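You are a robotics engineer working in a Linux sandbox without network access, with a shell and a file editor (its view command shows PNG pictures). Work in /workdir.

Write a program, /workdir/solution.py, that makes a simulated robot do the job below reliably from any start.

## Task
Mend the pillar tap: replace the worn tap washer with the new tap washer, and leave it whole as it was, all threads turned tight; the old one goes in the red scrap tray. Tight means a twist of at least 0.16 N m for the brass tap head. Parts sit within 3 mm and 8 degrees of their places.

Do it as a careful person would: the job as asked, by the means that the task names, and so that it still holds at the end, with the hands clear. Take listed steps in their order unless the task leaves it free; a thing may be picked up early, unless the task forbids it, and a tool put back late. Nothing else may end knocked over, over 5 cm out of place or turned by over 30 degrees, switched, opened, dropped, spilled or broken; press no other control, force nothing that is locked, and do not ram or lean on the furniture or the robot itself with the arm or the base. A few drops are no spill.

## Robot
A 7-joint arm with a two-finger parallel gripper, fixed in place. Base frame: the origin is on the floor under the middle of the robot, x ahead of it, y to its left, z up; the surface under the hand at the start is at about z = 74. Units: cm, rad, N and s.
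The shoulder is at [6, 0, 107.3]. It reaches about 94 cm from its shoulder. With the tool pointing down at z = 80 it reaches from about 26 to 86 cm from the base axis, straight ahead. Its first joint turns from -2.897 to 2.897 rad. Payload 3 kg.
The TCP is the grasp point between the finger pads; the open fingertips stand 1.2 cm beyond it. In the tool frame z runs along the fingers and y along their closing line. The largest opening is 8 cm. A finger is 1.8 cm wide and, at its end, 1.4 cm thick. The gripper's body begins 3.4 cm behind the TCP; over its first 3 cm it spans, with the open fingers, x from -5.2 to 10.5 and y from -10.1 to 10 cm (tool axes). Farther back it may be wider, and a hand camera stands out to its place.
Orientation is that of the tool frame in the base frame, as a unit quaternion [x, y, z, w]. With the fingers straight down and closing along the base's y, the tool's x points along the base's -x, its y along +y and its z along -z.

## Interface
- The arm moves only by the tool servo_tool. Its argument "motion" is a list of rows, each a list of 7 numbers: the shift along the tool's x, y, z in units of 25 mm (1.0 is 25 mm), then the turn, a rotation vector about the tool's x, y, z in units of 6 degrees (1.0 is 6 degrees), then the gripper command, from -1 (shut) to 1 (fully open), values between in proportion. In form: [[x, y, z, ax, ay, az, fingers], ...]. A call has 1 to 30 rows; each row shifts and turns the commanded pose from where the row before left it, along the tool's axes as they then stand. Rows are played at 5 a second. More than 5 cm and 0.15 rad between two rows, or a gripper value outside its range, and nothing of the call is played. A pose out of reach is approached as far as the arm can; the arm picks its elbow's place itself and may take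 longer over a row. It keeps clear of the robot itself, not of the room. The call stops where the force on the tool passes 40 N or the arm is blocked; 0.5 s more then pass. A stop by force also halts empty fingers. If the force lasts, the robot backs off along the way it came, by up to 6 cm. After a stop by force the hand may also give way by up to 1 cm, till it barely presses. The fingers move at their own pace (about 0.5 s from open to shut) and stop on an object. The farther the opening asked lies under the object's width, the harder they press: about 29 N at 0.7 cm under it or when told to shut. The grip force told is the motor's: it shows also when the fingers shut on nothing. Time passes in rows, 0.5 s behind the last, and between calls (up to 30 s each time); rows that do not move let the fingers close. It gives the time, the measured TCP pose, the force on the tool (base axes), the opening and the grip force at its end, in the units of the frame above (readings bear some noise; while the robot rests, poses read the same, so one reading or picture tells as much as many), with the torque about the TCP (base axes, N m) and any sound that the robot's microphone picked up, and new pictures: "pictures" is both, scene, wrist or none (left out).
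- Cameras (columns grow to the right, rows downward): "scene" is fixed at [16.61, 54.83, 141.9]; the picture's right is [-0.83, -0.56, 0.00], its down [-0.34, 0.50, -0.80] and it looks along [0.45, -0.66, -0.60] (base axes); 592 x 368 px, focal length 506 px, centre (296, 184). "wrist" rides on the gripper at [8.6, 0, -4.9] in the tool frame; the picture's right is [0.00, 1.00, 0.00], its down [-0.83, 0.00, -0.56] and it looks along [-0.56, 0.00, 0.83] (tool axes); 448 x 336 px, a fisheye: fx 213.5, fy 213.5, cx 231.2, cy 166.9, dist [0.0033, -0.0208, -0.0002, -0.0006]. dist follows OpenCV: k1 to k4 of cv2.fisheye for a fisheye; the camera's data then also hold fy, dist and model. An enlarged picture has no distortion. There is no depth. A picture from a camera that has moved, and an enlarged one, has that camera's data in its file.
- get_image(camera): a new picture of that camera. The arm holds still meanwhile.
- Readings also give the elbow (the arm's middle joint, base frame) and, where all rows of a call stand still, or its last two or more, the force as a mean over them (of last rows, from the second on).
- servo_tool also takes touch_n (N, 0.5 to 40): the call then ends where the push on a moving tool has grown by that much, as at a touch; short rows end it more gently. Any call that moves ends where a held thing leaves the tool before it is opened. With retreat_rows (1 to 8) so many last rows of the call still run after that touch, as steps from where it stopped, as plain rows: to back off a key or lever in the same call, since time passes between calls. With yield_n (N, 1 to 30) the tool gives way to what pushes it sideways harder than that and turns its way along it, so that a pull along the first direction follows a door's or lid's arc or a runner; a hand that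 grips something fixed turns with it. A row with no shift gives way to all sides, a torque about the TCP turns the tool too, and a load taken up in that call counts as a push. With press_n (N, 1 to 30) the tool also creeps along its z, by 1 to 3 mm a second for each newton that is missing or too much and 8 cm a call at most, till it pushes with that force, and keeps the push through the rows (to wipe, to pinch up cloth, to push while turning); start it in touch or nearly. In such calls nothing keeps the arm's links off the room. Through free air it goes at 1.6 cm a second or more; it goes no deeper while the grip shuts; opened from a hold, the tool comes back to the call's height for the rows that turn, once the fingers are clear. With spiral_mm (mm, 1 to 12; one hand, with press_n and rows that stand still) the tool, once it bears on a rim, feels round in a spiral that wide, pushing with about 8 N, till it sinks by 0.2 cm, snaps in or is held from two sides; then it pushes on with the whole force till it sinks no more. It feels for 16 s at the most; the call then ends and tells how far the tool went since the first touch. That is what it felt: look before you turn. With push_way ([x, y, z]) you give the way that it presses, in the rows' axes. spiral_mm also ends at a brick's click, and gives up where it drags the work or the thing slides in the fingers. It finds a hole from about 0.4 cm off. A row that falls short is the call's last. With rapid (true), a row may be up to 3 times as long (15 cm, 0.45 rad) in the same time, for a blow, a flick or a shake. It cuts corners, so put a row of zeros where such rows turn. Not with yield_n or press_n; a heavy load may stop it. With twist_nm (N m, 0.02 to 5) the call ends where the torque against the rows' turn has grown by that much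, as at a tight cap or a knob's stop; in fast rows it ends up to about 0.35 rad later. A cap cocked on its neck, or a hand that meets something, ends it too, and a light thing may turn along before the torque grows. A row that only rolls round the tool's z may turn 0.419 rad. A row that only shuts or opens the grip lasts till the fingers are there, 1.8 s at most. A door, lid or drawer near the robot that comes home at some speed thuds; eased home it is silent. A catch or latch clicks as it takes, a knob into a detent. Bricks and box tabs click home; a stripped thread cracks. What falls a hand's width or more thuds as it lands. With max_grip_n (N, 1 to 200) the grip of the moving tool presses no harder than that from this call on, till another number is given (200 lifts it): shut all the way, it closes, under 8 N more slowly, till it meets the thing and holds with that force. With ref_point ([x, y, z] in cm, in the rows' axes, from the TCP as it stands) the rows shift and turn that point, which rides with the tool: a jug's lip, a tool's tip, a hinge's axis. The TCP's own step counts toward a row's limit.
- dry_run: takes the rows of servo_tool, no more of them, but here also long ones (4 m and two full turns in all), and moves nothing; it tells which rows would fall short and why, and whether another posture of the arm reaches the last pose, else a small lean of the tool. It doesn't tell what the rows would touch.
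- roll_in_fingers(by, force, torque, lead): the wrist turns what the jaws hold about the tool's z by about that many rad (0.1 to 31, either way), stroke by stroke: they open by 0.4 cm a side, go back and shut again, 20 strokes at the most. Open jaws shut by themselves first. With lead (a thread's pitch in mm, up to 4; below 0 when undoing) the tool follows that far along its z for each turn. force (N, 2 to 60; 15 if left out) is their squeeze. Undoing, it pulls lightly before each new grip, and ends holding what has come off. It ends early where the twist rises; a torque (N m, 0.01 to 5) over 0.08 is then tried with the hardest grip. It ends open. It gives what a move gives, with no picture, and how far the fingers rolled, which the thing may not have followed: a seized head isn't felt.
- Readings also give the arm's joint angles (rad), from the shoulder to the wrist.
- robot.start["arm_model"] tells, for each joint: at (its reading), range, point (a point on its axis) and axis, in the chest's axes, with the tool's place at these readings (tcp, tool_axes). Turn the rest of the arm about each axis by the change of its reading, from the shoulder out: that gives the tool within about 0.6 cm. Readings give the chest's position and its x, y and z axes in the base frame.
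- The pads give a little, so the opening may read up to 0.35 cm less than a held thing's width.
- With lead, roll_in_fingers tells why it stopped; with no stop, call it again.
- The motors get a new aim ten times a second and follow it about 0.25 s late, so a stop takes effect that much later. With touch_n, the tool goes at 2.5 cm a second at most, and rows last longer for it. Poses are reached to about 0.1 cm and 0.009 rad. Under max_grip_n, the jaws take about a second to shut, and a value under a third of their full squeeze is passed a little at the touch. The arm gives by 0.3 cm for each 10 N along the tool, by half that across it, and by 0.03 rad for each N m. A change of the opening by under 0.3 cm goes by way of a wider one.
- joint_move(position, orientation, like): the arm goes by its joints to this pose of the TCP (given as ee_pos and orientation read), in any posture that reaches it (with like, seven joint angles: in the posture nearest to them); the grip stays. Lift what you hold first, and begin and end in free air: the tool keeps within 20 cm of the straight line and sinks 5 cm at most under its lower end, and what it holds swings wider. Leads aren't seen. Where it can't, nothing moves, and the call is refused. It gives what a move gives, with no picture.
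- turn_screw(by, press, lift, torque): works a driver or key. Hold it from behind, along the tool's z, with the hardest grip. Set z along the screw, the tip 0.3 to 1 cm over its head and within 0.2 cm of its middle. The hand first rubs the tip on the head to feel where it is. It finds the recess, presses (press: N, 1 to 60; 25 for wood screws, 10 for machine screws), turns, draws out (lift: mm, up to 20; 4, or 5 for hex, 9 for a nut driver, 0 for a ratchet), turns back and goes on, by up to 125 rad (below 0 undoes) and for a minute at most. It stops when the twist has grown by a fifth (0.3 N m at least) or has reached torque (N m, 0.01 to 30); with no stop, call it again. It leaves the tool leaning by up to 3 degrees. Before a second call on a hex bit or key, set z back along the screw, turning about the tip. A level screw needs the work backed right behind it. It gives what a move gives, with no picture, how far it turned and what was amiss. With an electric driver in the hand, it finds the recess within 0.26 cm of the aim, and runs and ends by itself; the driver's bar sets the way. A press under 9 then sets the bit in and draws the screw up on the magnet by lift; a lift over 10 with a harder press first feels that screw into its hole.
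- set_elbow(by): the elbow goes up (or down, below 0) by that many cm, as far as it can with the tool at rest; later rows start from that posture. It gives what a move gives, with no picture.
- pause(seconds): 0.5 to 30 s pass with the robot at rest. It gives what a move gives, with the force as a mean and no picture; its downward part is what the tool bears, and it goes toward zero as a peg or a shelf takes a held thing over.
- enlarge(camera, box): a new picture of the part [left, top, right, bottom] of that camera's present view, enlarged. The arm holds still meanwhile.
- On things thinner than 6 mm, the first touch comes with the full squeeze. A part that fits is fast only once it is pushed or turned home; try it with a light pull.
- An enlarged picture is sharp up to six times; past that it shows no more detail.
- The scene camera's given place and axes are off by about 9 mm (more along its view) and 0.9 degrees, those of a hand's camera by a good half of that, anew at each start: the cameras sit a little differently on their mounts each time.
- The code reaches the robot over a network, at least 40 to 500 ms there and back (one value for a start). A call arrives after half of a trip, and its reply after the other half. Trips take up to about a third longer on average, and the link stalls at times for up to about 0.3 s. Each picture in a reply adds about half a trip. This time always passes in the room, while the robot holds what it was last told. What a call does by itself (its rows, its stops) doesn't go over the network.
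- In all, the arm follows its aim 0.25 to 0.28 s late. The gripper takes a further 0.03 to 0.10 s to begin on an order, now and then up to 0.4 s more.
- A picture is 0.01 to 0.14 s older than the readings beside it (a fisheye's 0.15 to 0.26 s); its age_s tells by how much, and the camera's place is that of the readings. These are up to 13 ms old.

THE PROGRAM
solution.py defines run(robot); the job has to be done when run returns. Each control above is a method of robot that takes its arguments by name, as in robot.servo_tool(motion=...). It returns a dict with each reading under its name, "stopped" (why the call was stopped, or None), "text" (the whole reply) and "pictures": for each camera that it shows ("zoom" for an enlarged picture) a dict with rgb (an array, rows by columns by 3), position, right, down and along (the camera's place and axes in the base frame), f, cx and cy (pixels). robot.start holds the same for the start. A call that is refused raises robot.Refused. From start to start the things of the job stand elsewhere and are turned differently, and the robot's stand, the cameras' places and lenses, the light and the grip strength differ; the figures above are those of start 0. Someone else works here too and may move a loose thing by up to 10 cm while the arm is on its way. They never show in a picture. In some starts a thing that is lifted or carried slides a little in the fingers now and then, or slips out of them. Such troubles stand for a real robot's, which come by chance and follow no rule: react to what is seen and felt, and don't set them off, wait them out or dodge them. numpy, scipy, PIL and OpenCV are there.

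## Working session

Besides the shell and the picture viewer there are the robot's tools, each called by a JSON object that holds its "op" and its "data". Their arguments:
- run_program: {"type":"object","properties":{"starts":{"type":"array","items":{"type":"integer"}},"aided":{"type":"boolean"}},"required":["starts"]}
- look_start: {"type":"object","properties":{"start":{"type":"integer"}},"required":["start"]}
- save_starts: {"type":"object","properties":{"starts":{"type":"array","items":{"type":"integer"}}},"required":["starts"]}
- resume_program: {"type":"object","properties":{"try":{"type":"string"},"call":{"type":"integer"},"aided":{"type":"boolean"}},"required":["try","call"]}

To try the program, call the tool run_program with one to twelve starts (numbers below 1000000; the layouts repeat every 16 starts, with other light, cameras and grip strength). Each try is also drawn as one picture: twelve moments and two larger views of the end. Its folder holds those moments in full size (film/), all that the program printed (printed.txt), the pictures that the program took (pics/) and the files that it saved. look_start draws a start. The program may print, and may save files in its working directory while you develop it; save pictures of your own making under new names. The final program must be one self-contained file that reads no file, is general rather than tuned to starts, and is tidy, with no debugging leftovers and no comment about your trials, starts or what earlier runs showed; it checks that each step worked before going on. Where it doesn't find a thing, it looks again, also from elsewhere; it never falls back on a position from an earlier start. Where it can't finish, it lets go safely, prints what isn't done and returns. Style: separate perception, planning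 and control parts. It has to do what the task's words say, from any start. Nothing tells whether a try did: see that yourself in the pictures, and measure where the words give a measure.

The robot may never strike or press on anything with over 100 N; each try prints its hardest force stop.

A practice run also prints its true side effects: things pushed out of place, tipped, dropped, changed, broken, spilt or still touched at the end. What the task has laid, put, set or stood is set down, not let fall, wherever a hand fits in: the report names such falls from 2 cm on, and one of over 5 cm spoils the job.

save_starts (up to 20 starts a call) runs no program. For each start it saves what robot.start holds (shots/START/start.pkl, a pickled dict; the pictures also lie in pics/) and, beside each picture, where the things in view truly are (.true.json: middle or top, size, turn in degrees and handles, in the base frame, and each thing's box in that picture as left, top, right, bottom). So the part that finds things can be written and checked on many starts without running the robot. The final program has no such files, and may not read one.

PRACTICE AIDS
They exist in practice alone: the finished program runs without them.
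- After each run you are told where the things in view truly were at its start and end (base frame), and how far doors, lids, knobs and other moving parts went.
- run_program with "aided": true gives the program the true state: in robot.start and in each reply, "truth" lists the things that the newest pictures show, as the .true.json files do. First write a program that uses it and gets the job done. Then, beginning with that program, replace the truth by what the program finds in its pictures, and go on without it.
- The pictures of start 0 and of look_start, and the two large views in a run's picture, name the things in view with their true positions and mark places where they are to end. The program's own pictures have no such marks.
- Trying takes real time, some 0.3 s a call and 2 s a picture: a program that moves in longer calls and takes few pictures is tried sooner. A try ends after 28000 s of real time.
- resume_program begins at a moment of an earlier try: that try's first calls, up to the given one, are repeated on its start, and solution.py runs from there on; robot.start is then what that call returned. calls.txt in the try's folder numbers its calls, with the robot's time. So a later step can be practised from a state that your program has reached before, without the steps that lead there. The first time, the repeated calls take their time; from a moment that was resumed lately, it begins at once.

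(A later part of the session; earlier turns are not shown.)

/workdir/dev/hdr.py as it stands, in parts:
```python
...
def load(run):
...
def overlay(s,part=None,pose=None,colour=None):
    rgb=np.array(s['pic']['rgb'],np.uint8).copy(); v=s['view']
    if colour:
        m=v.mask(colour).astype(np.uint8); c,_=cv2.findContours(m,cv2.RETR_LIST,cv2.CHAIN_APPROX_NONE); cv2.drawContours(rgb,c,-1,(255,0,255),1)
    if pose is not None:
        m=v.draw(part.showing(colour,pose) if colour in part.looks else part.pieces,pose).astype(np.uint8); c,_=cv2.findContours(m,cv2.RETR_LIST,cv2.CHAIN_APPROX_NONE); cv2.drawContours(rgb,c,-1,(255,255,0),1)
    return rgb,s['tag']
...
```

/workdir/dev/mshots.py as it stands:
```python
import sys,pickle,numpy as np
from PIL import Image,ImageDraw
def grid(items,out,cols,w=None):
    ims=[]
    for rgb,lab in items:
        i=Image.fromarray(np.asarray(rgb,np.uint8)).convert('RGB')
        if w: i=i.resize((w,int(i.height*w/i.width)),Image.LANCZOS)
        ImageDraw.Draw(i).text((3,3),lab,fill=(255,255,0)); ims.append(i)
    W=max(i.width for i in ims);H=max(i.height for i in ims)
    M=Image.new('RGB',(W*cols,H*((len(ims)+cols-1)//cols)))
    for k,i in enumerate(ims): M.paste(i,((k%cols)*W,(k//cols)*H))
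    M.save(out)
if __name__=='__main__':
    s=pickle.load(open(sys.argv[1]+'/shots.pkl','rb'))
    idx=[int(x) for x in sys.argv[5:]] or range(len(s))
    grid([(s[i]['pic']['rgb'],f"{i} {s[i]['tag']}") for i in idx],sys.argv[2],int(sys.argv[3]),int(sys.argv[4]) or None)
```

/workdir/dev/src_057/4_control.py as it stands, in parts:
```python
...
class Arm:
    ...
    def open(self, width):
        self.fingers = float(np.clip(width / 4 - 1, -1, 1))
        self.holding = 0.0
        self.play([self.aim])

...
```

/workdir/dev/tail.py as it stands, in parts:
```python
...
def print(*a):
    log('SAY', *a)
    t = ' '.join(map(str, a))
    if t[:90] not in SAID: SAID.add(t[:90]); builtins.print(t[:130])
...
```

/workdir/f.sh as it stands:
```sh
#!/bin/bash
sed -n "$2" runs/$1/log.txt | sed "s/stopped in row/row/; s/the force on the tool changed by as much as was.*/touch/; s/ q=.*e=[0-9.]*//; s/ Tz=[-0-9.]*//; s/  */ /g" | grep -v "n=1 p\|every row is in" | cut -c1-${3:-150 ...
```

{"op": "run_program", "data": {"starts": [171,172,173,174,175,176,177,178,179,180,181,182], "aided": true}}

```text
start 171: the program ran to its end; ended at 823 s after 620 calls; force stops 0; side effects: none; picture: runs/060_start171/film.png
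truly, at the start (base frame, cm): new tap washer middle [25.8, 68.1, 75.7], turned 27.0 degrees; brass tap head middle [47.9, 60.7, 85.1], turned -45.0 degrees; cross handle middle [47.9, 60.7, 88.2], turned -45.0 degrees; scrap tray top [54.4, 40.1, 74.4], turned -54.0 degrees; red scrap tray middle [54.4, 40.1, 74.9], turned -54.0 degrees
truly, at the end (base frame, cm): brass tap head middle [47.9, 60.7, 85.1], turned 15.0 degrees; cross handle middle [47.9, 60.7, 88.2], turned -45.0 degrees; worn tap washer middle [54.3, 40.2, 76.1], turned -55.0 degrees; scrap tray top [54.4, 40.1, 74.4], turned -54.0 degrees; red scrap tray middle [54.4, 40.1, 74.9], turned -54.0 degrees; trap body middle [72.6, 38.0, 77.6], turned 45.0 degrees; red seal middle [65.3, 29.2, 74.6], turned -45.0 degrees; black sealing ring middle [72.7, 23.2, 75.2], turned -45.0 degrees; seal rest middle [72.7, 23.2, 74.5], turned -45.0 degrees; trap bottom middle [79.8, 30.3, 76.6], turned -45.0 degrees
While trying to screw the head in tight: the part slid in the fingers
While trying to screw the head in tight: the tap head doesn't go into its place
While trying to screw the head in tight: the part slipped out of the fingers
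The tap is mended.

start 172: the program ran to its end; ended at 685 s after 530 calls; force stops 0; side effects: none; picture: runs/060_start172/film.png
truly, at the start (base frame, cm): new tap washer middle [49.5, 66.8, 75.7], turned 49.0 degrees; brass tap head middle [51.5, 57.1, 85.1], turned -45.0 degrees; cross handle middle [51.5, 57.1, 88.2], turned -45.0 degrees; scrap tray top [64.0, 42.4, 74.4], turned -31.0 degrees
truly, at the end (base frame, cm): brass tap head middle [51.5, 57.1, 85.1], turned -47.0 degrees; cross handle middle [51.5, 57.1, 88.2], turned 135.0 degrees; worn tap washer middle [64.2, 42.4, 76.1], turned -19.0 degrees; scrap tray top [64.0, 42.5, 74.4], turned -31.0 degrees; red scrap tray middle [64.0, 42.5, 74.9], turned -31.0 degrees; trap body middle [76.2, 34.5, 77.6], turned 45.0 degrees; red seal middle [68.8, 25.7, 74.6], turned -45.0 degrees; tap leaflet middle [65.0, 72.4, 87.3], turned -44.0 degrees; trap bottom middle [83.3, 26.7, 76.6], turned -45.0 degrees; black sealing ring middle [76.2, 19.7, 75.2], turned -45.0 degrees; seal rest middle [76.2, 19.7, 74.5], turned -45.0 degrees
While trying to take the handle off: the part slipped out of the fingers
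While trying to push the handle on: the part slipped out of the fingers
The tap is mended.

start 173: the program ran to its end; ended at 629 s after 425 calls; force stops 0; side effects: none; picture: runs/060_start173/film.png
truly, at the start (base frame, cm): new tap washer middle [43.8, 53.2, 75.7], turned -37.0 degrees; brass tap head middle [44.4, 64.2, 85.1], turned -45.0 degrees; cross handle middle [44.4, 64.2, 88.2], turned -45.0 degrees; scrap tray top [49.7, 44.7, 74.4], turned -62.0 degrees; red scrap tray middle [49.7, 44.7, 74.9], turned -62.0 degrees; red seal middle [61.7, 32.7, 74.6], turned -45.0 degrees; trap body middle [69.1, 41.5, 77.6], turned 45.0 degrees
truly, at the end (base frame, cm): brass tap head middle [44.4, 64.2, 85.1], turned -45.0 degrees; cross handle middle [44.4, 64.2, 88.2], turned -45.0 degrees; worn tap washer middle [49.6, 44.9, 76.1], turned -69.0 degrees; scrap tray top [49.7, 44.7, 74.4], turned -62.0 degrees; red scrap tray middle [49.7, 44.7, 74.9], turned -62.0 degrees; trap body middle [69.1, 41.5, 77.6], turned 45.0 degrees; red seal middle [61.7, 32.7, 74.6], turned -45.0 degrees; black sealing ring middle [69.2, 26.7, 75.2], turned -45.0 degrees; seal rest middle [69.2, 26.7, 74.5], turned -45.0 degrees; trap bottom middle [76.2, 33.8, 76.6], turned -45.0 degrees
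The tap is mended.

start 174: the program ran to its end; ended at 608 s after 482 calls; force stops 0; side effects: none; picture: runs/060_start174/film.png
truly, at the start (base frame, cm): new tap washer middle [30.6, 48.6, 75.7], turned -93.0 degrees; brass tap head middle [47.9, 53.6, 85.1], turned -45.0 degrees; cross handle middle [47.9, 53.6, 88.2], turned -45.0 degrees; scrap tray top [55.2, 37.4, 74.4], turned -80.0 degrees; red scrap tray middle [55.2, 37.4, 74.9], turned -80.0 degrees
truly, at the end (base frame, cm): brass tap head middle [47.9, 53.6, 85.1], turned -47.0 degrees; cross handle middle [47.9, 53.6, 88.2], turned -45.0 degrees; worn tap washer middle [55.2, 37.4, 76.1], turned -46.0 degrees; scrap tray top [55.2, 37.4, 74.4], turned -80.0 degrees; red scrap tray middle [55.2, 37.4, 74.9], turned -80.0 degrees; trap body middle [72.6, 30.9, 77.6], turned 45.0 degrees; red seal middle [65.3, 22.1, 74.6], turned -45.0 degrees; black sealing ring middle [72.7, 16.1, 75.2], turned -45.0 degrees; seal rest middle [72.7, 16.1, 74.5], turned -45.0 degrees; trap bottom middle [79.8, 23.2, 76.6], turned -45.0 degrees
While trying to push the handle on: the handle has moved
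The tap is mended.

start 175: the program ran to its end; ended at 663 s after 458 calls; force stops 0; side effects: none; picture: runs/060_start175/film.png
truly, at the start (base frame, cm): new tap washer middle [41.9, 67.2, 75.7], turned -18.0 degrees; brass tap head middle [47.9, 53.6, 85.1], turned -45.0 degrees; cross handle middle [47.9, 53.6, 88.2], turned -45.0 degrees; scrap tray top [63.0, 45.6, 74.4], turned -35.0 degrees; red seal middle [65.3, 22.1, 74.6], turned -45.0 degrees
truly, at the end (base frame, cm): brass tap head middle [47.9, 53.6, 85.1], turned -45.0 degrees; cross handle middle [47.9, 53.6, 88.2], turned -45.0 degrees; worn tap washer middle [63.1, 45.4, 76.1], turned -87.0 degrees; scrap tray top [63.0, 45.6, 74.4], turned -35.0 degrees; tap leaflet middle [72.2, 61.9, 87.3], turned -45.0 degrees; red scrap tray middle [63.0, 45.6, 74.9], turned -35.0 degrees; trap body middle [72.6, 30.9, 77.6], turned 45.0 degrees; red seal middle [65.3, 22.1, 74.6], turned -45.0 degrees; trap bottom middle [79.8, 23.2, 76.6], turned -45.0 degrees; black sealing ring middle [72.7, 16.1, 75.2], turned -45.0 degrees
While trying to put the new washer in: the new washer has moved
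The tap is mended.

start 176: the program ran to its end; ended at 571 s after 449 calls; force stops 0; side effects: none; picture: runs/060_start176/film.png
truly, at the start (base frame, cm): new tap washer middle [49.8, 14.9, 75.7], turned 68.0 degrees; brass tap head middle [66.8, 9.0, 85.1], turned -90.0 degrees; cross handle middle [66.8, 9.0, 88.2], turned -90.0 degrees; scrap tray top [53.3, 2.9, 74.4], turned -118.0 degrees
truly, at the end (base frame, cm): brass tap head middle [66.8, 9.0, 85.1], turned -90.0 degrees; cross handle middle [66.8, 9.0, 88.2], turned -90.0 degrees; worn tap washer middle [53.3, 3.0, 76.1], turned -96.0 degrees; scrap tray top [53.3, 2.9, 74.4], turned -118.0 degrees; red scrap tray middle [53.3, 2.9, 74.9], turned -118.0 degrees; trap body middle [68.2, -24.5, 77.6], turned 0.0 degrees; red seal middle [56.8, -25.5, 74.6], turned -90.0 degrees; tap leaflet middle [88.3, 1.7, 87.3], turned -78.0 degrees
While trying to take the handle off: the part slipped out of the fingers
While trying to put the new washer in: the new washer has moved
The tap is mended.

start 177: the program ran to its end; ended at 812 s after 653 calls; force stops 0; side effects: none; picture: runs/060_start177/film.png
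truly, at the start (base frame, cm): new tap washer middle [62.8, 23.5, 75.7], turned -51.0 degrees; brass tap head middle [66.8, 14.0, 85.1], turned -90.0 degrees; cross handle middle [66.8, 14.0, 88.2], turned -90.0 degrees; scrap tray top [61.9, -5.3, 74.4], turned -117.0 degrees
truly, at the end (base frame, cm): brass tap head middle [66.8, 14.0, 85.1], turned -150.0 degrees; cross handle middle [66.8, 14.0, 88.2], turned -89.0 degrees; worn tap washer middle [61.9, -5.4, 76.1], turned -89.0 degrees; scrap tray top [62.2, -5.4, 74.4], turned -115.0 degrees; red scrap tray middle [62.2, -5.4, 74.9], turned -115.0 degrees; trap body middle [68.2, -19.5, 77.6], turned 0.0 degrees; red seal middle [56.8, -20.5, 74.6], turned -90.0 degrees; tap leaflet middle [86.8, 4.2, 87.3], turned -86.0 degrees; black sealing ring middle [57.8, -30.0, 75.2], turned -90.0 degrees; trap bottom middle [67.8, -30.0, 76.6], turned -90.0 degrees; seal rest middle [57.8, -30.0, 74.5], turned -90.0 degrees
While trying to put the new washer in: the new washer has moved
While trying to screw the head in tight: the part slipped out of the fingers
The tap is mended.

start 178: the program ran to its end; ended at 617 s after 442 calls; force stops 0; side effects: none; picture: runs/060_start178/film.png
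truly, at the start (base frame, cm): new tap washer middle [33.6, 54.4, 75.7], turned -133.0 degrees; brass tap head middle [51.5, 50.1, 85.1], turned -45.0 degrees; cross handle middle [51.5, 50.1, 88.2], turned -45.0 degrees; scrap tray top [57.6, 33.7, 74.4], turned -53.0 degrees; red scrap tray middle [57.6, 33.7, 74.9], turned -53.0 degrees
truly, at the end (base frame, cm): brass tap head middle [51.5, 50.1, 85.1], turned -46.0 degrees; cross handle middle [51.5, 50.1, 88.2], turned -44.0 degrees; worn tap washer middle [57.6, 33.6, 76.1], turned -59.0 degrees; scrap tray top [57.6, 33.7, 74.4], turned -53.0 degrees; red scrap tray middle [57.6, 33.7, 74.9], turned -53.0 degrees; trap body middle [76.2, 27.4, 77.6], turned 45.0 degrees; red seal middle [68.8, 18.6, 74.6], turned -45.0 degrees; black sealing ring middle [76.2, 12.6, 75.2], turned -45.0 degrees; trap bottom middle [83.3, 19.7, 76.6], turned -45.0 degrees; seal rest middle [76.2, 12.6, 74.5], turned -45.0 degrees; tap leaflet middle [62.7, 72.2, 87.3], turned -48.0 degrees
The tap is mended.

start 179: the program ran to its end; ended at 670 s after 478 calls; force stops 0; side effects: none; picture: runs/060_start179/film.png
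truly, at the start (base frame, cm): new tap washer middle [45.3, 54.3, 75.7], turned 79.0 degrees; brass tap head middle [58.5, 57.1, 85.1], turned -45.0 degrees; cross handle middle [58.5, 57.1, 88.2], turned -45.0 degrees; scrap tray top [53.7, 37.7, 74.4], turned -59.0 degrees
truly, at the end (base frame, cm): brass tap head middle [58.5, 57.1, 85.1], turned -47.0 degrees; cross handle middle [58.5, 57.1, 88.2], turned -45.0 degrees; worn tap washer middle [53.6, 37.8, 76.1], turned -55.0 degrees; scrap tray top [53.7, 37.7, 74.4], turned -59.0 degrees; red scrap tray middle [53.7, 37.7, 74.9], turned -59.0 degrees; red seal middle [75.9, 25.7, 74.6], turned -45.0 degrees; trap body middle [83.3, 34.5, 77.6], turned 45.0 degrees
While trying to push the handle on: the handle has moved
The tap is mended.

start 180: the program ran to its end; ended at 542 s after 427 calls; force stops 0; side effects: none; picture: runs/060_start180/film.png
truly, at the start (base frame, cm): new tap washer middle [45.9, 43.9, 75.7], turned -61.0 degrees; brass tap head middle [47.9, 53.6, 85.1], turned -45.0 degrees; cross handle middle [47.9, 53.6, 88.2], turned -45.0 degrees; scrap tray top [61.6, 43.3, 74.4], turned -49.0 degrees
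truly, at the end (base frame, cm): brass tap head middle [47.9, 53.6, 85.1], turned -45.0 degrees; cross handle middle [47.9, 53.6, 88.2], turned -45.0 degrees; worn tap washer middle [61.6, 43.2, 76.1], turned 33.0 degrees; scrap tray top [61.7, 43.3, 74.4], turned -49.0 degrees; red scrap tray middle [61.7, 43.3, 74.9], turned -49.0 degrees; trap body middle [72.6, 30.9, 77.6], turned 45.0 degrees; tap leaflet middle [57.9, 74.1, 87.3], turned -40.0 degrees; red seal middle [65.3, 22.1, 74.6], turned -45.0 degrees; trap bottom middle [79.8, 23.2, 76.6], turned -45.0 degrees; black sealing ring middle [72.7, 16.1, 75.2], turned -45.0 degrees; seal rest middle [72.7, 16.1, 74.5], turned -45.0 degrees
The tap is mended.

start 181: the program ran to its end; ended at 669 s after 475 calls; force stops 0; side effects: none; picture: runs/060_start181/film.png
truly, at the start (base frame, cm): new tap washer middle [77.5, 23.4, 75.7], turned -39.0 degrees; brass tap head middle [66.8, 34.0, 85.1], turned -90.0 degrees; cross handle middle [66.8, 34.0, 88.2], turned -90.0 degrees; scrap tray top [47.5, 28.6, 74.4], turned 103.0 degrees; red seal middle [56.8, -0.5, 74.6], turned -90.0 degrees
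truly, at the end (base frame, cm): brass tap head middle [66.8, 34.0, 85.1], turned -90.0 degrees; cross handle middle [66.8, 34.0, 88.2], turned -90.0 degrees; worn tap washer middle [47.5, 28.8, 76.1], turned -86.0 degrees; scrap tray top [47.5, 28.7, 74.4], turned 103.0 degrees; red scrap tray middle [47.5, 28.7, 74.9], turned 103.0 degrees; red seal middle [56.8, -0.5, 74.6], turned -90.0 degrees; trap body middle [68.3, 0.5, 77.6], turned 0.0 degrees
While trying to take the handle off: the part slipped out of the fingers
While trying to put the worn washer in the scrap tray: the part slipped out of the fingers
The tap is mended.

start 182: the program ran to its end; ended at 555 s after 427 calls; force stops 0; side effects: none; picture: runs/060_start182/film.png
truly, at the start (base frame, cm): new tap washer middle [38.4, 61.8, 75.7], turned -128.0 degrees; brass tap head middle [47.9, 67.7, 85.1], turned -45.0 degrees; cross handle middle [47.9, 67.7, 88.2], turned -45.0 degrees; scrap tray top [44.2, 47.5, 74.4], turned -23.0 degrees
truly, at the end (base frame, cm): brass tap head middle [47.9, 67.7, 85.1], turned -45.0 degrees; cross handle middle [47.9, 67.7, 88.2], turned -45.0 degrees; worn tap washer middle [44.2, 47.4, 76.1], turned -52.0 degrees; scrap tray top [44.3, 47.5, 74.4], turned -23.0 degrees; red scrap tray middle [44.3, 47.5, 74.9], turned -23.0 degrees; red seal middle [65.3, 36.3, 74.6], turned -45.0 degrees; trap body middle [72.6, 45.1, 77.6], turned 45.0 degrees
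The tap is mended.
```

```bash
cd /workdir && for s in 174 175 176 177 179; do echo "== $s"; grep -E "^(EST|SAY)|still" runs/060_start$s/log.txt | grep -B3 -A4 "has moved" | cut -c1-130; done; echo == 171; grep -E "^(EST|SAY|GRIP|PINCH|GRAB)" runs/060_start171/log.txt | sed -n '16,60p' | cut -c1-200;  echo == 177; grep -E "^(EST|SAY|GRIP|PINCH|GRAB)" runs/060_start177/log.txt | sed -n '20,70p' | cut -c1-160
```

```text
== 174
  still 0.99
ESTt tap head at call 407 [47.91 53.59 82.03] err=[ 0.03 -0.03  0.03] tilt=0.4/0 dyaw=0.9 match=0.95 0.5s
ESTc handle at call 414 [39.91 39.5  74.  ] err=[ 0.01  0.   -0.05] tilt=0.0/0 dyaw=0.0 match=1.00 0.0s
SAY While trying to push the handle on: the handle has moved
ESTt handle at call 428 None  match=0.00 0.2s
ESTs handle at call 428 None  match=0.40 1.5s
ESTc handle at call 435 [37.59 34.55 74.  ] err=[-0.01 -0.05 -0.05] tilt=0.0/0 dyaw=1.0 match=1.00 0.0s
  still 0.94
== 175
ESTt worn washer at call 206 [47.97 53.54 81.25] err=[ 0.07 -0.06  0.05] tilt=0.0/0 dyaw=3.3 match=0.95 0.1s
ESTt worn washer at call 242 [63.17 45.34 74.44] err=[ 0.07 -0.06  0.04] tilt=0.1/0 dyaw=4.2 match=0.92 0.1s
ESTt new washer at call 248 [42.   67.16 74.06] err=[ 0.09 -0.04  0.06] tilt=0.4/0 dyaw=1.9 match=0.94 0.1s
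SAY While trying to put the new washer in: the new washer has moved
ESTt new washer at call 262 None  match=0.00 0.0s
ESTs new washer at call 262 None  match=0.00 0.3s
ESTs new washer at call 269 [36.96 66.66 74.08] err=[ 0.05 -0.04  0.08] tilt=0.2/0 dyaw=-0.1 match=0.94 0.7s
  still 0.96
== 176
ESTt worn washer at call 204 [66.76  8.95 81.3 ] err=[0.06 0.05 0.1 ] tilt=0.1/0 dyaw=-6.0 match=0.93 0.1s
ESTt worn washer at call 241 [53.37  3.07 74.5 ] err=[0.06 0.07 0.1 ] tilt=0.2/0 dyaw=-6.7 match=0.92 0.1s
ESTt new washer at call 247 [49.87 14.9  74.1 ] err=[0.07 0.   0.1 ] tilt=0.3/0 dyaw=-6.6 match=0.96 0.1s
SAY While trying to put the new washer in: the new washer has moved
ESTt new washer at call 261 None  match=0.00 0.0s
ESTs new washer at call 261 None  match=0.00 0.3s
ESTs new washer at call 268 [43.12 14.28 74.05] err=[ 0.11 -0.02  0.05] tilt=0.3/0 dyaw=-7.3 match=0.95 0.8s
  still 0.96
== 177
ESTt worn washer at call 205 [66.88 14.05 81.23] err=[-0.02  0.05  0.03] tilt=0.0/0 dyaw=-3.2 match=0.96 0.1s
ESTt worn washer at call 241 [61.74 -5.28 74.43] err=[0.04 0.02 0.03] tilt=0.0/0 dyaw=-2.1 match=0.91 0.1s
ESTt new washer at call 247 [62.86 23.54 74.06] err=[0.05 0.04 0.06] tilt=0.3/0 dyaw=4.8 match=0.96 0.1s
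SAY While trying to put the new washer in: the new washer has moved
ESTt new washer at call 261 None  match=0.00 0.0s
ESTs new washer at call 261 None  match=0.00 0.3s
ESTs new washer at call 269 [70.06 23.91 74.05] err=[-0.04  0.01  0.05] tilt=0.3/0 dyaw=0.2 match=0.94 0.8s
  still 0.96
== 179
  still 0.98
ESTt tap head at call 408 [58.51 57.13 82.02] err=[0.01 0.03 0.02] tilt=0.1/0 dyaw=0.6 match=0.98 0.5s
ESTc handle at call 415 [36.4  45.16 74.03] err=[ 0.   -0.04 -0.02] tilt=0.0/0 dyaw=-1.0 match=1.00 0.0s
SAY While trying to push the handle on: the handle has moved
ESTt handle at call 429 None  match=0.00 0.0s
ESTs handle at call 429 None  match=0.00 0.2s
ESTc handle at call 436 [43.56 49.15 74.01] err=[-0.04  0.05 -0.04] tilt=0.0/0 dyaw=0.0 match=1.00 0.0s
  still 0.94
== 171
GRIP tap head at call 317 shift=[0.01 0.01 1.79] swing=[-0.  0.  0.] new err=[ 0.24  0.27 -0.25] tilt=0.5/1 dyaw=9.2 old err=[0.24 0.27 1.53] tilt=0.5/1 dyaw=9.2 match=0.93 0.3s
GRIP tap head at call 323 shift=[0. 0. 0.] swing=[0. 0. 0.] new err=[ 0.17  0.33 -0.26] tilt=0.5/1 dyaw=9.2 old err=[ 0.17  0.33 -0.26] tilt=0.5/1 dyaw=9.2 match=0.93 0.4s
ESTt tap head at call 337 [37.62 36.37 74.  ] err=[ 0.02 -0.05 -0.  ] tilt=0.3/0 dyaw=-0.0 match=0.98 0.6s
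ESTt new washer at call 344 [47.89 60.66 81.18] err=[-0.01 -0.04 -0.02] tilt=0.0/0 dyaw=0.4 match=0.97 0.1s
GRIP tap head at call 363 shift=[0. 0. 0.] swing=[0. 0. 0.] new err=[ 0.02  0.01 -0.02] tilt=0.3/1 dyaw=-0.1 old err=[ 0.02  0.01 -0.02] tilt=0.3/1 dyaw=-0.1 match=0.95 0.4s
SAY While trying to screw the head in tight: the tap head doesn't go into its place
GRIP tap head at call 372 shift=[0.   0.   0.53] swing=[ 0. -0. -0.] new err=[-0.04  0.03 -0.04] tilt=0.3/0 dyaw=0.1 old err=[-0.04  0.04  0.49] tilt=0.3/0 dyaw=0.1 match=0.91 0.3s
GRIP tap head at call 379 shift=[0. 0. 0.] swing=[0. 0. 0.] new err=[-0.   -0.   -0.09] tilt=0.1/0 dyaw=0.2 old err=[-0.   -0.   -0.09] tilt=0.1/0 dyaw=0.2 match=0.95 0.3s
ESTt tap head at call 393 [27.95 62.63 74.03] err=[-0.06 -0.08  0.03] tilt=0.3/0 dyaw=-0.7 match=0.97 0.5s
ESTt new washer at call 400 [47.88 60.65 81.2 ] err=[-0.02 -0.05 -0.  ] tilt=0.0/0 dyaw=-0.0 match=0.98 0.1s
SAY While trying to screw the head in tight: the part slipped out of the fingers
ESTs tap head at call 425 [31.33 64.2  75.95] err=[-0.11 -0.01 -0.15] tilt=103.0/103 dyaw=-1.4 match=0.95 2.1s
ESTt new washer at call 432 [47.88 60.67 81.18] err=[-0.02 -0.03 -0.02] tilt=0.1/0 dyaw=1.5 match=0.95 0.1s
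PINCH tap head at [0.01 0.65 4.2 ] angles [-13.22 -34.     0.  ] then [ 0.05 70.  ]
GRIP tap head at call 467 shift=[0. 0. 0.] swing=[0. 0. 0.] new err=[-0.02 -0.1   0.16] tilt=1.0/1 dyaw=0.9 old err=[-0.02 -0.1   0.16] tilt=1.0/1 dyaw=0.9 match=0.91 0.2s
ESTt tap head at call 481 [21.82 52.64 74.01] err=[0.02 0.03 0.01] tilt=0.2/0 dyaw=0.3 match=0.98 0.6s
GRIP tap head at call 500 shift=[0. 0. 0.] swing=[0. 0. 0.] new err=[-0.05 -0.   -0.02] tilt=0.0/0 dyaw=0.4 old err=[-0.05 -0.   -0.02] tilt=0.0/0 dyaw=0.4 match=0.96 0.3s
ESTt tap head at call 572 [47.92 60.66 82.  ] err=[ 0.02 -0.05  0.  ] tilt=0.2/0 dyaw=-0.3 match=0.96 0.4s
ESTc handle at call 579 [35.93 50.66 73.97] err=[ 0.03 -0.04 -0.08] tilt=0.0/0 dyaw=0.0 match=1.00 0.0s
GRIP handle at call 597 shift=[0. 0. 0.] swing=[0. 0. 0.] new err=[ 0.03 -0.02 -0.  ] tilt=0.3/1 dyaw=-0.1 old err=[ 0.03 -0.02 -0.  ] tilt=0.3/1 dyaw=-0.1 match=0.76 0.2s
ESTc handle at call 610 [47.91 60.64 87.19] err=[ 0.01 -0.06 -0.06] tilt=0.0/0 dyaw=0.0 match=1.00 0.0s
ESTt worn washer at call 617 [54.3  40.19 74.42] err=[-0.   -0.01  0.02] tilt=0.1/0 dyaw=-5.5 match=0.90 0.1s
SAY The tap is mended.
== 177
ESTs tap head at call 340 [48.   27.08 76.  ] err=[-0.06 -0.02 -0.06] tilt=102.3/103 dyaw=27.3 match=0.94 1.7s
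ESTt new washer at call 347 [66.77 14.09 81.23] err=[-0.03  0.09  0.03] tilt=0.0/0 dyaw=5.4 match=0.96 0.1s
PINCH tap head at [ 0.47 -0.42  4.51] angles [ 38.8 -25.    0. ] then [ 0.11 75.  ]
GRIP tap head at call 366 shift=[0. 0. 0.] swing=[0. 0. 0.] new err=[ 0.02 -0.01  0.01] tilt=2.2/3 dyaw=11.8 old err=[ 0.02 -0.01  0.01] tilt=2.2/3 dyaw=11.8 ma
ESTt tap head at call 382 [44.86 26.27 74.04] err=[0.05 0.06 0.04] tilt=0.2/0 dyaw=-0.0 match=0.97 0.6s
SAY While trying to screw the head in tight: the part slipped out of the fingers
ESTs tap head at call 413 None  match=0.00 0.5s
ESTs tap head at call 419 [53.49 -9.22 76.27] err=[ 0.05  0.   -0.04] tilt=107.0/103 dyaw=-4.6 match=0.93 2.1s
ESTt new washer at call 428 [66.76 14.09 81.23] err=[-0.04  0.09  0.03] tilt=0.0/0 dyaw=4.6 match=0.96 0.1s
GRAB open 6.0 tap head at [-0.02 -0.1   2.09] angles [7.5 0.  0. ] then [ 2.01 -5.  ]
ESTs tap head at call 461 [45.49 -4.65 76.11] err=[-0.    0.07 -0.03] tilt=103.8/103 dyaw=0.7 match=0.95 1.9s
PINCH tap head at [ 0.55 -0.31  4.5 ] angles [64.34 50.    0.  ] then [  0.31 -47.5 ]
GRIP tap head at call 481 shift=[0. 0. 0.] swing=[0. 0. 0.] new err=[0.01 0.01 0.07] tilt=6.3/5 dyaw=-1.2 old err=[0.01 0.01 0.07] tilt=6.3/5 dyaw=-1.2 match=0.
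ESTs tap head at call 503 [46.78 -0.31 74.02] err=[0.06 0.   0.02] tilt=0.5/0 dyaw=-0.8 match=0.97 1.1s
GRIP tap head at call 530 shift=[0. 0. 0.] swing=[0. 0. 0.] new err=[0.04 0.02 0.07] tilt=0.1/0 dyaw=0.6 old err=[0.04 0.02 0.07] tilt=0.1/0 dyaw=0.6 match=0.95
ESTt tap head at call 598 [66.84 14.07 82.03] err=[0.01 0.06 0.03] tilt=0.4/0 dyaw=-0.2 match=0.97 0.4s
ESTc handle at call 607 [50.5  15.69 74.02] err=[ 0.   -0.01 -0.03] tilt=0.0/0 dyaw=0.0 match=1.00 0.0s
GRIP handle at call 628 shift=[0. 0. 0.] swing=[0. 0. 0.] new err=[-0.    0.06  0.04] tilt=0.4/0 dyaw=-0.2 old err=[-0.    0.06  0.04] tilt=0.4/0 dyaw=-0.2 matc
ESTc handle at call 641 [66.82 14.08 87.22] err=[ 0.02  0.08 -0.03] tilt=0.0/0 dyaw=0.0 match=1.00 0.0s
ESTt worn washer at call 650 [61.93 -5.36 74.43] err=[0.03 0.04 0.03] tilt=0.1/0 dyaw=-4.5 match=0.91 0.1s
SAY The tap is mended.
```

{"op": "run_program", "data": {"starts": [183,184,185,186,187,188,189,190,191,192,193,194], "aided": true}}

```text
start 183: the program ran to its end; ended at 779 s after 460 calls; force stops 0; side effects: none; picture: runs/061_start183/film.png
truly, at the start (base frame, cm): new tap washer middle [53.0, 17.7, 75.7], turned -16.0 degrees; brass tap head middle [66.8, 9.0, 85.1], turned -90.0 degrees; cross handle middle [66.8, 9.0, 88.2], turned -90.0 degrees; scrap tray top [49.8, 1.2, 74.4], turned -117.0 degrees; red seal middle [56.8, -25.5, 74.6], turned -90.0 degrees; red scrap tray middle [49.8, 1.2, 74.9], turned -117.0 degrees; trap body middle [68.2, -24.5, 77.6], turned 0.0 degrees; black sealing ring middle [57.8, -35.0, 75.2], turned -90.0 degrees; seal rest middle [57.8, -35.0, 74.5], turned -90.0 degrees; trap bottom middle [67.8, -35.0, 76.6], turned -90.0 degrees
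truly, at the end (base frame, cm): brass tap head middle [66.8, 9.0, 85.1], turned -90.0 degrees; cross handle middle [66.8, 9.0, 88.2], turned -91.0 degrees; worn tap washer middle [49.8, 1.3, 76.1], turned -104.0 degrees; scrap tray top [49.8, 1.3, 74.4], turned -117.0 degrees; red scrap tray middle [49.8, 1.3, 74.9], turned -117.0 degrees; red seal middle [56.8, -25.5, 74.6], turned -90.0 degrees; trap body middle [68.2, -24.5, 77.6], turned 0.0 degrees
The tap is mended.

start 184: the program ran to its end; ended at 762 s after 574 calls; force stops 0; side effects: none; picture: runs/061_start184/film.png
truly, at the start (base frame, cm): new tap washer middle [41.3, 54.6, 75.7], turned 171.0 degrees; brass tap head middle [51.5, 50.1, 85.1], turned -45.0 degrees; cross handle middle [51.5, 50.1, 88.2], turned -45.0 degrees; scrap tray top [49.2, 35.3, 74.4], turned -40.0 degrees; red scrap tray middle [49.2, 35.3, 74.9], turned -40.0 degrees; red seal middle [68.8, 18.6, 74.6], turned -45.0 degrees; trap body middle [76.2, 27.4, 77.6], turned 45.0 degrees
truly, at the end (base frame, cm): brass tap head middle [51.5, 50.1, 85.1], turned -47.0 degrees; cross handle middle [51.5, 50.1, 88.2], turned -45.0 degrees; worn tap washer middle [49.2, 35.4, 76.1], turned -52.0 degrees; scrap tray top [49.2, 35.3, 74.4], turned -40.0 degrees; red scrap tray middle [49.2, 35.3, 74.9], turned -40.0 degrees; tap leaflet middle [64.1, 60.4, 87.3], turned -50.0 degrees; trap body middle [76.2, 27.4, 77.6], turned 45.0 degrees; red seal middle [68.8, 18.6, 74.6], turned -45.0 degrees
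While trying to put the new washer in: the part slipped out of the fingers
While trying to push the handle on: the handle has moved
The tap is mended.

start 185: the program ran to its end; ended at 1106 s after 714 calls; force stops 0; side effects: none; picture: runs/061_start185/film.png
truly, at the start (base frame, cm): new tap washer middle [27.9, 49.4, 75.7], turned 52.0 degrees; brass tap head middle [47.9, 53.6, 85.1], turned -45.0 degrees; cross handle middle [47.9, 53.6, 88.2], turned -45.0 degrees; scrap tray top [47.5, 36.7, 74.4], turned -63.0 degrees; red seal middle [65.3, 22.1, 74.6], turned -45.0 degrees
truly, at the end (base frame, cm): brass tap head middle [47.9, 53.6, 85.1], turned 74.0 degrees; cross handle middle [47.9, 53.6, 88.2], turned -45.0 degrees; worn tap washer middle [47.4, 36.7, 76.1], turned -53.0 degrees; scrap tray top [47.6, 36.7, 74.4], turned -63.0 degrees; red scrap tray middle [47.6, 36.7, 74.9], turned -63.0 degrees; trap body middle [72.6, 30.9, 77.6], turned 45.0 degrees; red seal middle [65.3, 22.1, 74.6], turned -45.0 degrees; tap leaflet middle [70.4, 65.0, 87.3], turned -43.0 degrees; black sealing ring middle [72.7, 16.1, 75.2], turned -45.0 degrees
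While trying to take the handle off: the part slipped out of the fingers
While trying to take the head out: the part slipped out of the fingers
While trying to screw the head in tight: the part slipped out of the fingers
While trying to push the handle on: the handle has moved
The tap is mended.

start 186: the program ran to its end; ended at 671 s after 442 calls; force stops 1, the hardest at 40 N; side effects: none; picture: runs/061_start186/film.png
truly, at the start (base frame, cm): new tap washer middle [34.7, 62.3, 75.7], turned -127.0 degrees; brass tap head middle [51.5, 57.1, 85.1], turned -45.0 degrees; cross handle middle [51.5, 57.1, 88.2], turned -45.0 degrees; scrap tray top [54.0, 39.6, 74.4], turned -64.0 degrees
truly, at the end (base frame, cm): brass tap head middle [51.5, 57.1, 85.1], turned -45.0 degrees; cross handle middle [51.5, 57.1, 88.2], turned -135.0 degrees; worn tap washer middle [54.0, 39.8, 76.1], turned -55.0 degrees; scrap tray top [54.0, 39.6, 74.4], turned -64.0 degrees; red scrap tray middle [54.0, 39.6, 74.9], turned -64.0 degrees; trap body middle [76.2, 34.5, 77.6], turned 45.0 degrees; red seal middle [68.8, 25.7, 74.6], turned -45.0 degrees; black sealing ring middle [76.2, 19.7, 75.2], turned -45.0 degrees; tap leaflet middle [64.6, 73.1, 87.3], turned -51.0 degrees; seal rest middle [76.2, 19.7, 74.5], turned -45.0 degrees; trap bottom middle [83.3, 26.7, 76.6], turned -45.0 degrees
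While trying to take the handle off: the part slipped out of the fingers
The tap is mended.

start 187: the program ran to its end; ended at 604 s after 480 calls; force stops 0; side effects: none; picture: runs/061_start187/film.png
truly, at the start (base frame, cm): new tap washer middle [25.8, 68.1, 75.7], turned 27.0 degrees; brass tap head middle [47.9, 60.7, 85.1], turned -45.0 degrees; cross handle middle [47.9, 60.7, 88.2], turned -45.0 degrees; scrap tray top [54.4, 40.1, 74.4], turned -54.0 degrees
truly, at the end (base frame, cm): brass tap head middle [47.9, 60.7, 85.1], turned -46.0 degrees; cross handle middle [47.9, 60.7, 88.2], turned -45.0 degrees; worn tap washer middle [54.2, 40.1, 76.1], turned -68.0 degrees; scrap tray top [54.4, 40.2, 74.4], turned -54.0 degrees; red scrap tray middle [54.4, 40.2, 74.9], turned -54.0 degrees; trap body middle [72.6, 38.0, 77.6], turned 45.0 degrees; red seal middle [65.3, 29.2, 74.6], turned -45.0 degrees; black sealing ring middle [72.7, 23.2, 75.2], turned -45.0 degrees; seal rest middle [72.7, 23.2, 74.5], turned -45.0 degrees; trap bottom middle [79.8, 30.3, 76.6], turned -45.0 degrees
While trying to screw the head in tight: the fingers didn't shut on the tap head
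The tap is mended.

start 188: the program ran to its end; ended at 761 s after 435 calls; force stops 0; side effects: none; picture: runs/061_start188/film.png
truly, at the start (base frame, cm): new tap washer middle [49.5, 66.8, 75.7], turned 49.0 degrees; brass tap head middle [51.5, 57.1, 85.1], turned -45.0 degrees; cross handle middle [51.5, 57.1, 88.2], turned -45.0 degrees; scrap tray top [64.0, 42.4, 74.4], turned -31.0 degrees
truly, at the end (base frame, cm): brass tap head middle [51.5, 57.1, 85.1], turned -46.0 degrees; cross handle middle [51.5, 57.1, 88.2], turned -45.0 degrees; worn tap washer middle [63.9, 42.6, 76.1], turned -14.0 degrees; scrap tray top [64.0, 42.5, 74.4], turned -31.0 degrees; red scrap tray middle [64.0, 42.5, 74.9], turned -31.0 degrees; trap body middle [76.2, 34.5, 77.6], turned 45.0 degrees; red seal middle [68.8, 25.7, 74.6], turned -45.0 degrees; trap bottom middle [83.3, 26.7, 76.6], turned -45.0 degrees; tap leaflet middle [65.0, 72.4, 87.3], turned -44.0 degrees; black sealing ring middle [76.2, 19.7, 75.2], turned -45.0 degrees; seal rest middle [76.2, 19.7, 74.5], turned -45.0 degrees
The tap is mended.

start 189: the program ran to its end; ended at 735 s after 463 calls; force stops 0; side effects: none; picture: runs/061_start189/film.png
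truly, at the start (base frame, cm): new tap washer middle [43.8, 53.2, 75.7], turned -37.0 degrees; brass tap head middle [44.4, 64.2, 85.1], turned -45.0 degrees; cross handle middle [44.4, 64.2, 88.2], turned -45.0 degrees; scrap tray top [49.7, 44.7, 74.4], turned -62.0 degrees
truly, at the end (base frame, cm): brass tap head middle [44.4, 64.2, 85.1], turned -46.0 degrees; cross handle middle [44.4, 64.2, 88.2], turned -45.0 degrees; worn tap washer middle [49.6, 44.9, 76.1], turned -58.0 degrees; scrap tray top [49.7, 44.8, 74.4], turned -62.0 degrees; red scrap tray middle [49.7, 44.8, 74.9], turned -62.0 degrees; trap body middle [69.1, 41.5, 77.6], turned 45.0 degrees; red seal middle [61.7, 32.7, 74.6], turned -45.0 degrees; black sealing ring middle [69.2, 26.7, 75.2], turned -45.0 degrees; seal rest middle [69.2, 26.7, 74.5], turned -45.0 degrees; trap bottom middle [76.2, 33.8, 76.6], turned -45.0 degrees; tap leaflet middle [57.6, 81.2, 87.3], turned -33.0 degrees
While trying to push the handle on: the handle has moved
The tap is mended.

start 190: the program ran to its end; ended at 627 s after 440 calls; force stops 0; side effects: none; picture: runs/061_start190/film.png
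truly, at the start (base frame, cm): new tap washer middle [30.6, 48.6, 75.7], turned -93.0 degrees; brass tap head middle [47.9, 53.6, 85.1], turned -45.0 degrees; cross handle middle [47.9, 53.6, 88.2], turned -45.0 degrees; scrap tray top [55.2, 37.4, 74.4], turned -80.0 degrees
truly, at the end (base frame, cm): brass tap head middle [47.9, 53.6, 85.1], turned -47.0 degrees; cross handle middle [47.9, 53.6, 88.2], turned -44.0 degrees; worn tap washer middle [55.0, 37.5, 76.1], turned -46.0 degrees; scrap tray top [55.2, 37.4, 74.4], turned -80.0 degrees; red scrap tray middle [55.2, 37.4, 74.9], turned -80.0 degrees; trap body middle [72.6, 30.9, 77.6], turned 45.0 degrees; red seal middle [65.3, 22.1, 74.6], turned -45.0 degrees; black sealing ring middle [72.7, 16.1, 75.2], turned -45.0 degrees; trap bottom middle [79.8, 23.2, 76.6], turned -45.0 degrees; seal rest middle [72.7, 16.1, 74.5], turned -45.0 degrees
The tap is mended.

start 191: the program ran to its end; ended at 726 s after 431 calls; force stops 0; side effects: none; picture: runs/061_start191/film.png
truly, at the start (base frame, cm): new tap washer middle [41.9, 67.2, 75.7], turned -18.0 degrees; brass tap head middle [47.9, 53.6, 85.1], turned -45.0 degrees; cross handle middle [47.9, 53.6, 88.2], turned -45.0 degrees; scrap tray top [63.0, 45.6, 74.4], turned -35.0 degrees
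truly, at the end (base frame, cm): brass tap head middle [47.9, 53.6, 85.1], turned -47.0 degrees; cross handle middle [47.9, 53.6, 88.2], turned -44.0 degrees; worn tap washer middle [63.0, 45.6, 76.1], turned -70.0 degrees; scrap tray top [63.0, 45.5, 74.4], turned -35.0 degrees; tap leaflet middle [72.2, 61.9, 87.3], turned -45.0 degrees; red scrap tray middle [63.0, 45.5, 74.9], turned -35.0 degrees; trap body middle [72.6, 30.9, 77.6], turned 45.0 degrees; red seal middle [65.3, 22.1, 74.6], turned -45.0 degrees; trap bottom middle [79.8, 23.2, 76.6], turned -45.0 degrees; black sealing ring middle [72.7, 16.1, 75.2], turned -45.0 degrees; seal rest middle [72.7, 16.1, 74.5], turned -45.0 degrees
The tap is mended.

start 192: the program ran to its end; ended at 888 s after 1100 calls; force stops 0; side effects: none; picture: runs/061_start192/film.png
truly, at the start (base frame, cm): new tap washer middle [49.8, 14.9, 75.7], turned 68.0 degrees; brass tap head middle [66.8, 9.0, 85.1], turned -90.0 degrees; cross handle middle [66.8, 9.0, 88.2], turned -90.0 degrees; scrap tray top [53.3, 2.9, 74.4], turned -118.0 degrees; red scrap tray middle [53.3, 2.9, 74.9], turned -118.0 degrees
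truly, at the end (base frame, cm): brass tap head middle [66.8, 9.0, 85.1], turned -90.0 degrees; cross handle middle [89.5, 38.8, 75.0], turned 73.0 degrees; worn tap washer middle [53.1, 3.1, 76.1], turned -90.0 degrees; scrap tray top [53.3, 2.9, 74.4], turned -118.0 degrees; tap leaflet middle [88.3, 1.7, 87.3], turned -78.0 degrees; red scrap tray middle [53.3, 2.9, 74.9], turned -118.0 degrees
While trying to push the handle on: the part slipped out of the fingers
While trying to push the handle on: the hand doesn't fit round the handle
LLS[0] > MAXCALLS: raise RuntimeError('too many calls')
                            ^^^^^^^^^^^^^^^^^^^^^^^^^^^^^^^^^^^^
RuntimeEr

start 193: the program ran to its end; ended at 724 s after 426 calls; force stops 0; side effects: none; picture: runs/061_start193/film.png
truly, at the start (base frame, cm): new tap washer middle [62.8, 23.5, 75.7], turned -51.0 degrees; brass tap head middle [66.8, 14.0, 85.1], turned -90.0 degrees; cross handle middle [66.8, 14.0, 88.2], turned -90.0 degrees; scrap tray top [61.9, -5.3, 74.4], turned -117.0 degrees
truly, at the end (base frame, cm): brass tap head middle [66.8, 14.0, 85.1], turned -90.0 degrees; cross handle middle [66.8, 14.0, 88.2], turned -90.0 degrees; worn tap washer middle [62.0, -5.3, 76.1], turned -89.0 degrees; scrap tray top [61.9, -5.3, 74.4], turned -117.0 degrees; red scrap tray middle [61.9, -5.3, 74.9], turned -117.0 degrees; trap body middle [68.2, -19.5, 77.6], turned 0.0 degrees; red seal middle [56.8, -20.5, 74.6], turned -90.0 degrees; tap leaflet middle [86.8, 4.2, 87.3], turned -86.0 degrees; black sealing ring middle [57.8, -30.0, 75.2], turned -90.0 degrees; trap bottom middle [67.8, -30.0, 76.6], turned -90.0 degrees; seal rest middle [57.8, -30.0, 74.5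], turned -90.0 degrees
The tap is mended.

start 194: the program ran to its end; ended at 600 s after 442 calls; force stops 0; side effects: none; picture: runs/061_start194/film.png
truly, at the start (base frame, cm): new tap washer middle [33.6, 54.4, 75.7], turned -133.0 degrees; brass tap head middle [51.5, 50.1, 85.1], turned -45.0 degrees; cross handle middle [51.5, 50.1, 88.2], turned -45.0 degrees; scrap tray top [57.6, 33.7, 74.4], turned -53.0 degrees; red seal middle [68.8, 18.6, 74.6], turned -45.0 degrees
truly, at the end (base frame, cm): brass tap head middle [51.5, 50.1, 85.1], turned -44.0 degrees; cross handle middle [51.5, 50.1, 88.2], turned -44.0 degrees; worn tap washer middle [57.7, 33.7, 76.1], turned -61.0 degrees; scrap tray top [57.6, 33.7, 74.4], turned -53.0 degrees; red scrap tray middle [57.6, 33.7, 74.9], turned -53.0 degrees; trap body middle [76.2, 27.4, 77.6], turned 45.0 degrees; red seal middle [68.8, 18.6, 74.6], turned -45.0 degrees; black sealing ring middle [76.2, 12.6, 75.2], turned -45.0 degrees; seal rest middle [76.2, 12.6, 74.5], turned -45.0 degrees; trap bottom middle [83.3, 19.7, 76.6], turned -45.0 degrees
The tap is mended.
```

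```bash
cd /workdir && n=$(grep -n "passed its limit" runs/061_start186/log.txt | head -1 | cut -d: -f1); ./f.sh 061_start186 $((n-5)),$((n+3))p 170; echo == 187; n=$(grep -n "didn't shut" runs/061_start187/log.txt | head -1 | cut -d: -f1); ./f.sh 061_start187 $((n-14)),$((n+12))p 150; echo == 192; n=$(grep -n "slipped" runs/061_start192/log.txt | head -1 | cut -d: -f1); ./f.sh 061_start192 $((n-4)),$((n+1))p 150; sed -n "$n,\$p" runs/061_start192/log.txt | grep -E "^(EST|SAY|STEP)" | cut -c1-130; grep dry runs/061_start192/log.txt | grep -o "row 3: the arm is stretched; short by [0-9.]* cm" | awk '{print $9}' | sort -n | sed -n '1p;$p'
```

```text
 314 n=15 p=[51.58 57.19 90.24] a=[164.4 -0.1 0. ] F=[0.0, 0.1, -1.3] w=2.97 g=31.8 
GRIP tap head at call 316 shift=[0. 0. 0.] swing=[0. 0. 0.] new err=[-0.01 -0.06 -0.01] tilt=0.1/0 dyaw=-0.2 old err=[-0.01 -0.06 -0.01] tilt=0.1/0 dyaw=-0.2 match=0.95 0
 317 n=5 p=[51.57 57.19 88.05] a=[164.8 -0.1 0. ] F=[0.3, -0.2, -1.7] w=2.97 g=32.1 
 320 n=25 {'press_n': 4, 'yield_n': 1} p=[51.5 57.14 85.81] a=[164.8 0. 0. ] F=[1.0, 0.0, -2.3] w=2.97 g=31.5 row 16: the force on the tool passed its limit at 40 N (the
== 187
 304 n=7 p=[33.39 39.47 87.3 ] a=[142.4 -0.2 0.1] F=[-0.5, -0.1, -0.2] w=8.0 g=0.0 
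 305 n=2 p=[33.29 39.51 82.64] a=[142.4 -0.1 0.1] F=[-0.7, 0.0, 0.3] w=8.0 g=0.0 
 still 0.86
 309 n=3 p=[33.36 39.63 81.05] a=[142.4 -0.1 0.1] F=[0.1, -0.4, 0.5] w=3.5 g=0.1 
 313 n=10 {'touch_n': 5} p=[33.41 39.54 77.79] a=[142.4 0.1 -0.3] F=[-0.8, 0.6, 0.1] w=3.5 g=0.0 
 still 0.85
 318 n=3 {'max_grip_n': 60} p=[33.38 39.52 77.71] a=[142.6 -0.1 0. ] F=[-0.2, 0.0, -0.6] w=0.0 g=21.8 
SAY While trying to screw the head in tight: the fingers didn't shut on the tap head
STEP screw the head in tight POINT call=319 t=382.3
 320 n=3 p=[33.56 39.77 87.1 ] a=[142.6 -0.1 0. ] F=[-0.4, 0.3, 0.2] w=3.58 g=0.0 
 321 n=13 p=[31.49 38.38 87.09] a=[50.6 -0.3 0.1] F=[-0.2, -0.1, -0.3] w=3.58 g=0.0 
 325 n=13 p=[31.26 41.38 86.97] a=[-39.3 -0.2 0.1] F=[0.0, 0.2, 0.3] w=8.0 g=0.1 
ESTt tap head at call 327 None match=0.70 0.6s
ESTs tap head at call 327 [31.33 41.21 74.06] err=[-0.08 -0.09 0.06] tilt=0.2/0 dyaw=0.9 match=0.98 0.9s
 329 n=13 p=[46.47 59.02 87.43] a=[52. 0. 0.] F=[-0.4, 0.4, 0.9] w=8.0 g=0.1 
 332 n=13 p=[49.41 59.32 87.61] a=[141.9 0.1 -0.1] F=[-0.3, 0.1, 0.1] w=8.0 g=0.0 
ESTt new washer at call 334 [47.84 60.61 81.23] err=[-0.06 -0.09 0.03] tilt=0.0/0 dyaw=1.4 match=0.96 0.0s
== 192
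 still 0.82
 398 n=3 {'max_grip_n': 22} p=[58.75 24.91 75.67] a=[38.2 0. 0. ] F=[0.6, -0.3, 0.7] w=3.05 g=18.4 
 399 n=2 p=[58.68 24.95 77.2 ] a=[38.2 0.1 0. ] F=[0.1, 0.0, -1.4] w=3.05 g=18.3 
 400 n=7 p=[58.58 24.93 92.46] a=[38.1 -0.3 -0.1] F=[0.4, 0.7, -0.5] w=0.02 g=0.0 row 7: the held thing left the tool; the commanded pose is heard: th
SAY While trying to push the handle on: the part slipped out of the fingers
STEP push the handle on POINT call=400 t=584.1
SAY While trying to push the handle on: the part slipped out of the fingers
STEP push the handle on POINT call=400 t=584.1
ESTs handle at call 411 None  match=0.13 1.1s
ESTs handle at call 418 None  match=0.10 1.3s
ESTh handle at call 426 None None  match=0.00 0.0s
ESTs handle at call 426 None  match=0.46 1.3s
ESTs handle at call 449 None  match=0.44 1.1s
ESTs handle at call 456 None  match=0.37 1.1s
ESTc handle at call 468 [89.46 38.82 73.99] err=[-0.04  0.02 -0.06] tilt=0.0/0 dyaw=-0.0 match=1.00 0.0s
SAY While trying to push the handle on: the hand doesn't fit round the handle
STEP push the handle on POINT call=712 t=696.5
ESTc handle at call 720 [89.39 38.79 74.05] err=[-0.11 -0.01 -0.  ] tilt=0.0/0 dyaw=-1.0 match=1.00 0.0s
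SAY While trying to push the handle on: the hand doesn't fit round the handle
STEP push the handle on POINT call=973 t=774.8
ESTc handle at call 980 [89.41 38.8  74.04] err=[-0.09 -0.   -0.01] tilt=0.0/0 dyaw=-1.0 match=1.00 0.0s
STEP push the handle on POINT call=1101 t=854.2
SAY LLS[0] > MAXCALLS: raise RuntimeError('too many calls')
```

```bash
cd /workdir && n=$(grep -n "didn't shut" runs/061_start187/log.txt | head -1 | cut -d: -f1); sed -n "1,${n}p" runs/061_start187/log.txt | grep -E "^(EST|SAY|STEP|PINCH)" | tail -8 | cut -c1-150; grep "EST. tap head" runs/061_start187/log.txt | cut -c1-130; cat > tmp/c1.py <<'E'
exec(open('/workdir/dev/hdr.py').read())
S,P=load('061_start187')
ss=[s for s in S if 284<=s['call']<=318 and 'zoom' in s['tag']]
for s in ss: print(s['tag'],s['K']['brass tap head']['centre'])
grid([overlay(s,colour='brass') for s in ss],'/workdir/tmp/c1.png',4,260)
E
python tmp/c1.py
```

```text
ESTt new washer at call 251 [25.76 68.1  74.08] err=[-0.03 -0.01  0.08] tilt=0.3/0 dyaw=3.4 match=0.96 0.1s
ESTt new washer at call 288 [47.85 60.65 81.22] err=[-0.05 -0.06  0.02] tilt=0.2/0 dyaw=2.7 match=0.97 0.1s
STEP screw the head in tight POINT call=288 t=344.4
ESTt tap head at call 295 None  match=0.05 0.5s
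ESTs tap head at call 295 [30.92 41.52 75.17] err=[ 1.43 -1.24  0.03] tilt=50.9/0 dyaw=24.9 match=0.80 1.2s
ESTt new washer at call 302 [47.85 60.59 81.22] err=[-0.05 -0.11  0.02] tilt=0.1/0 dyaw=1.0 match=0.94 0.1s
PINCH tap head at [-0.   -0.    4.05] angles [142.52   0.     0.  ] then [ 0.05 50.  ]
SAY While trying to screw the head in tight: the fingers didn't shut on the tap head
ESTt tap head at call 106 [47.89 60.64 82.03] err=[-0.01 -0.07  0.03] tilt=0.2/0 dyaw=-0.0 match=0.97 0.4s
ESTt tap head at call 204 [37.89 36.52 74.03] err=[-0.02 -0.09  0.03] tilt=0.3/0 dyaw=0.6 match=0.97 0.5s
ESTt tap head at call 295 None  match=0.05 0.5s
ESTs tap head at call 295 [30.92 41.52 75.17] err=[ 1.43 -1.24  0.03] tilt=50.9/0 dyaw=24.9 match=0.80 1.2s
ESTt tap head at call 327 None  match=0.70 0.6s
ESTs tap head at call 327 [31.33 41.21 74.06] err=[-0.08 -0.09  0.06] tilt=0.2/0 dyaw=0.9 match=0.98 0.9s
ESTt tap head at call 426 [47.89 60.63 82.07] err=[ 0.01 -0.08  0.07] tilt=0.4/0 dyaw=-0.1 match=0.97 0.5s
285 zoom [37.9, 36.6, 77.1]
288 zoom [37.9, 36.6, 77.1]
292 zoom [31.4, 41.3, 77.1]
295 zoom [31.4, 41.3, 77.1]
299 zoom [31.4, 41.3, 77.1]
302 zoom [31.4, 41.3, 77.1]
308 zoom [31.4, 41.3, 77.1]
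317 zoom [31.4, 41.3, 77.1]
```

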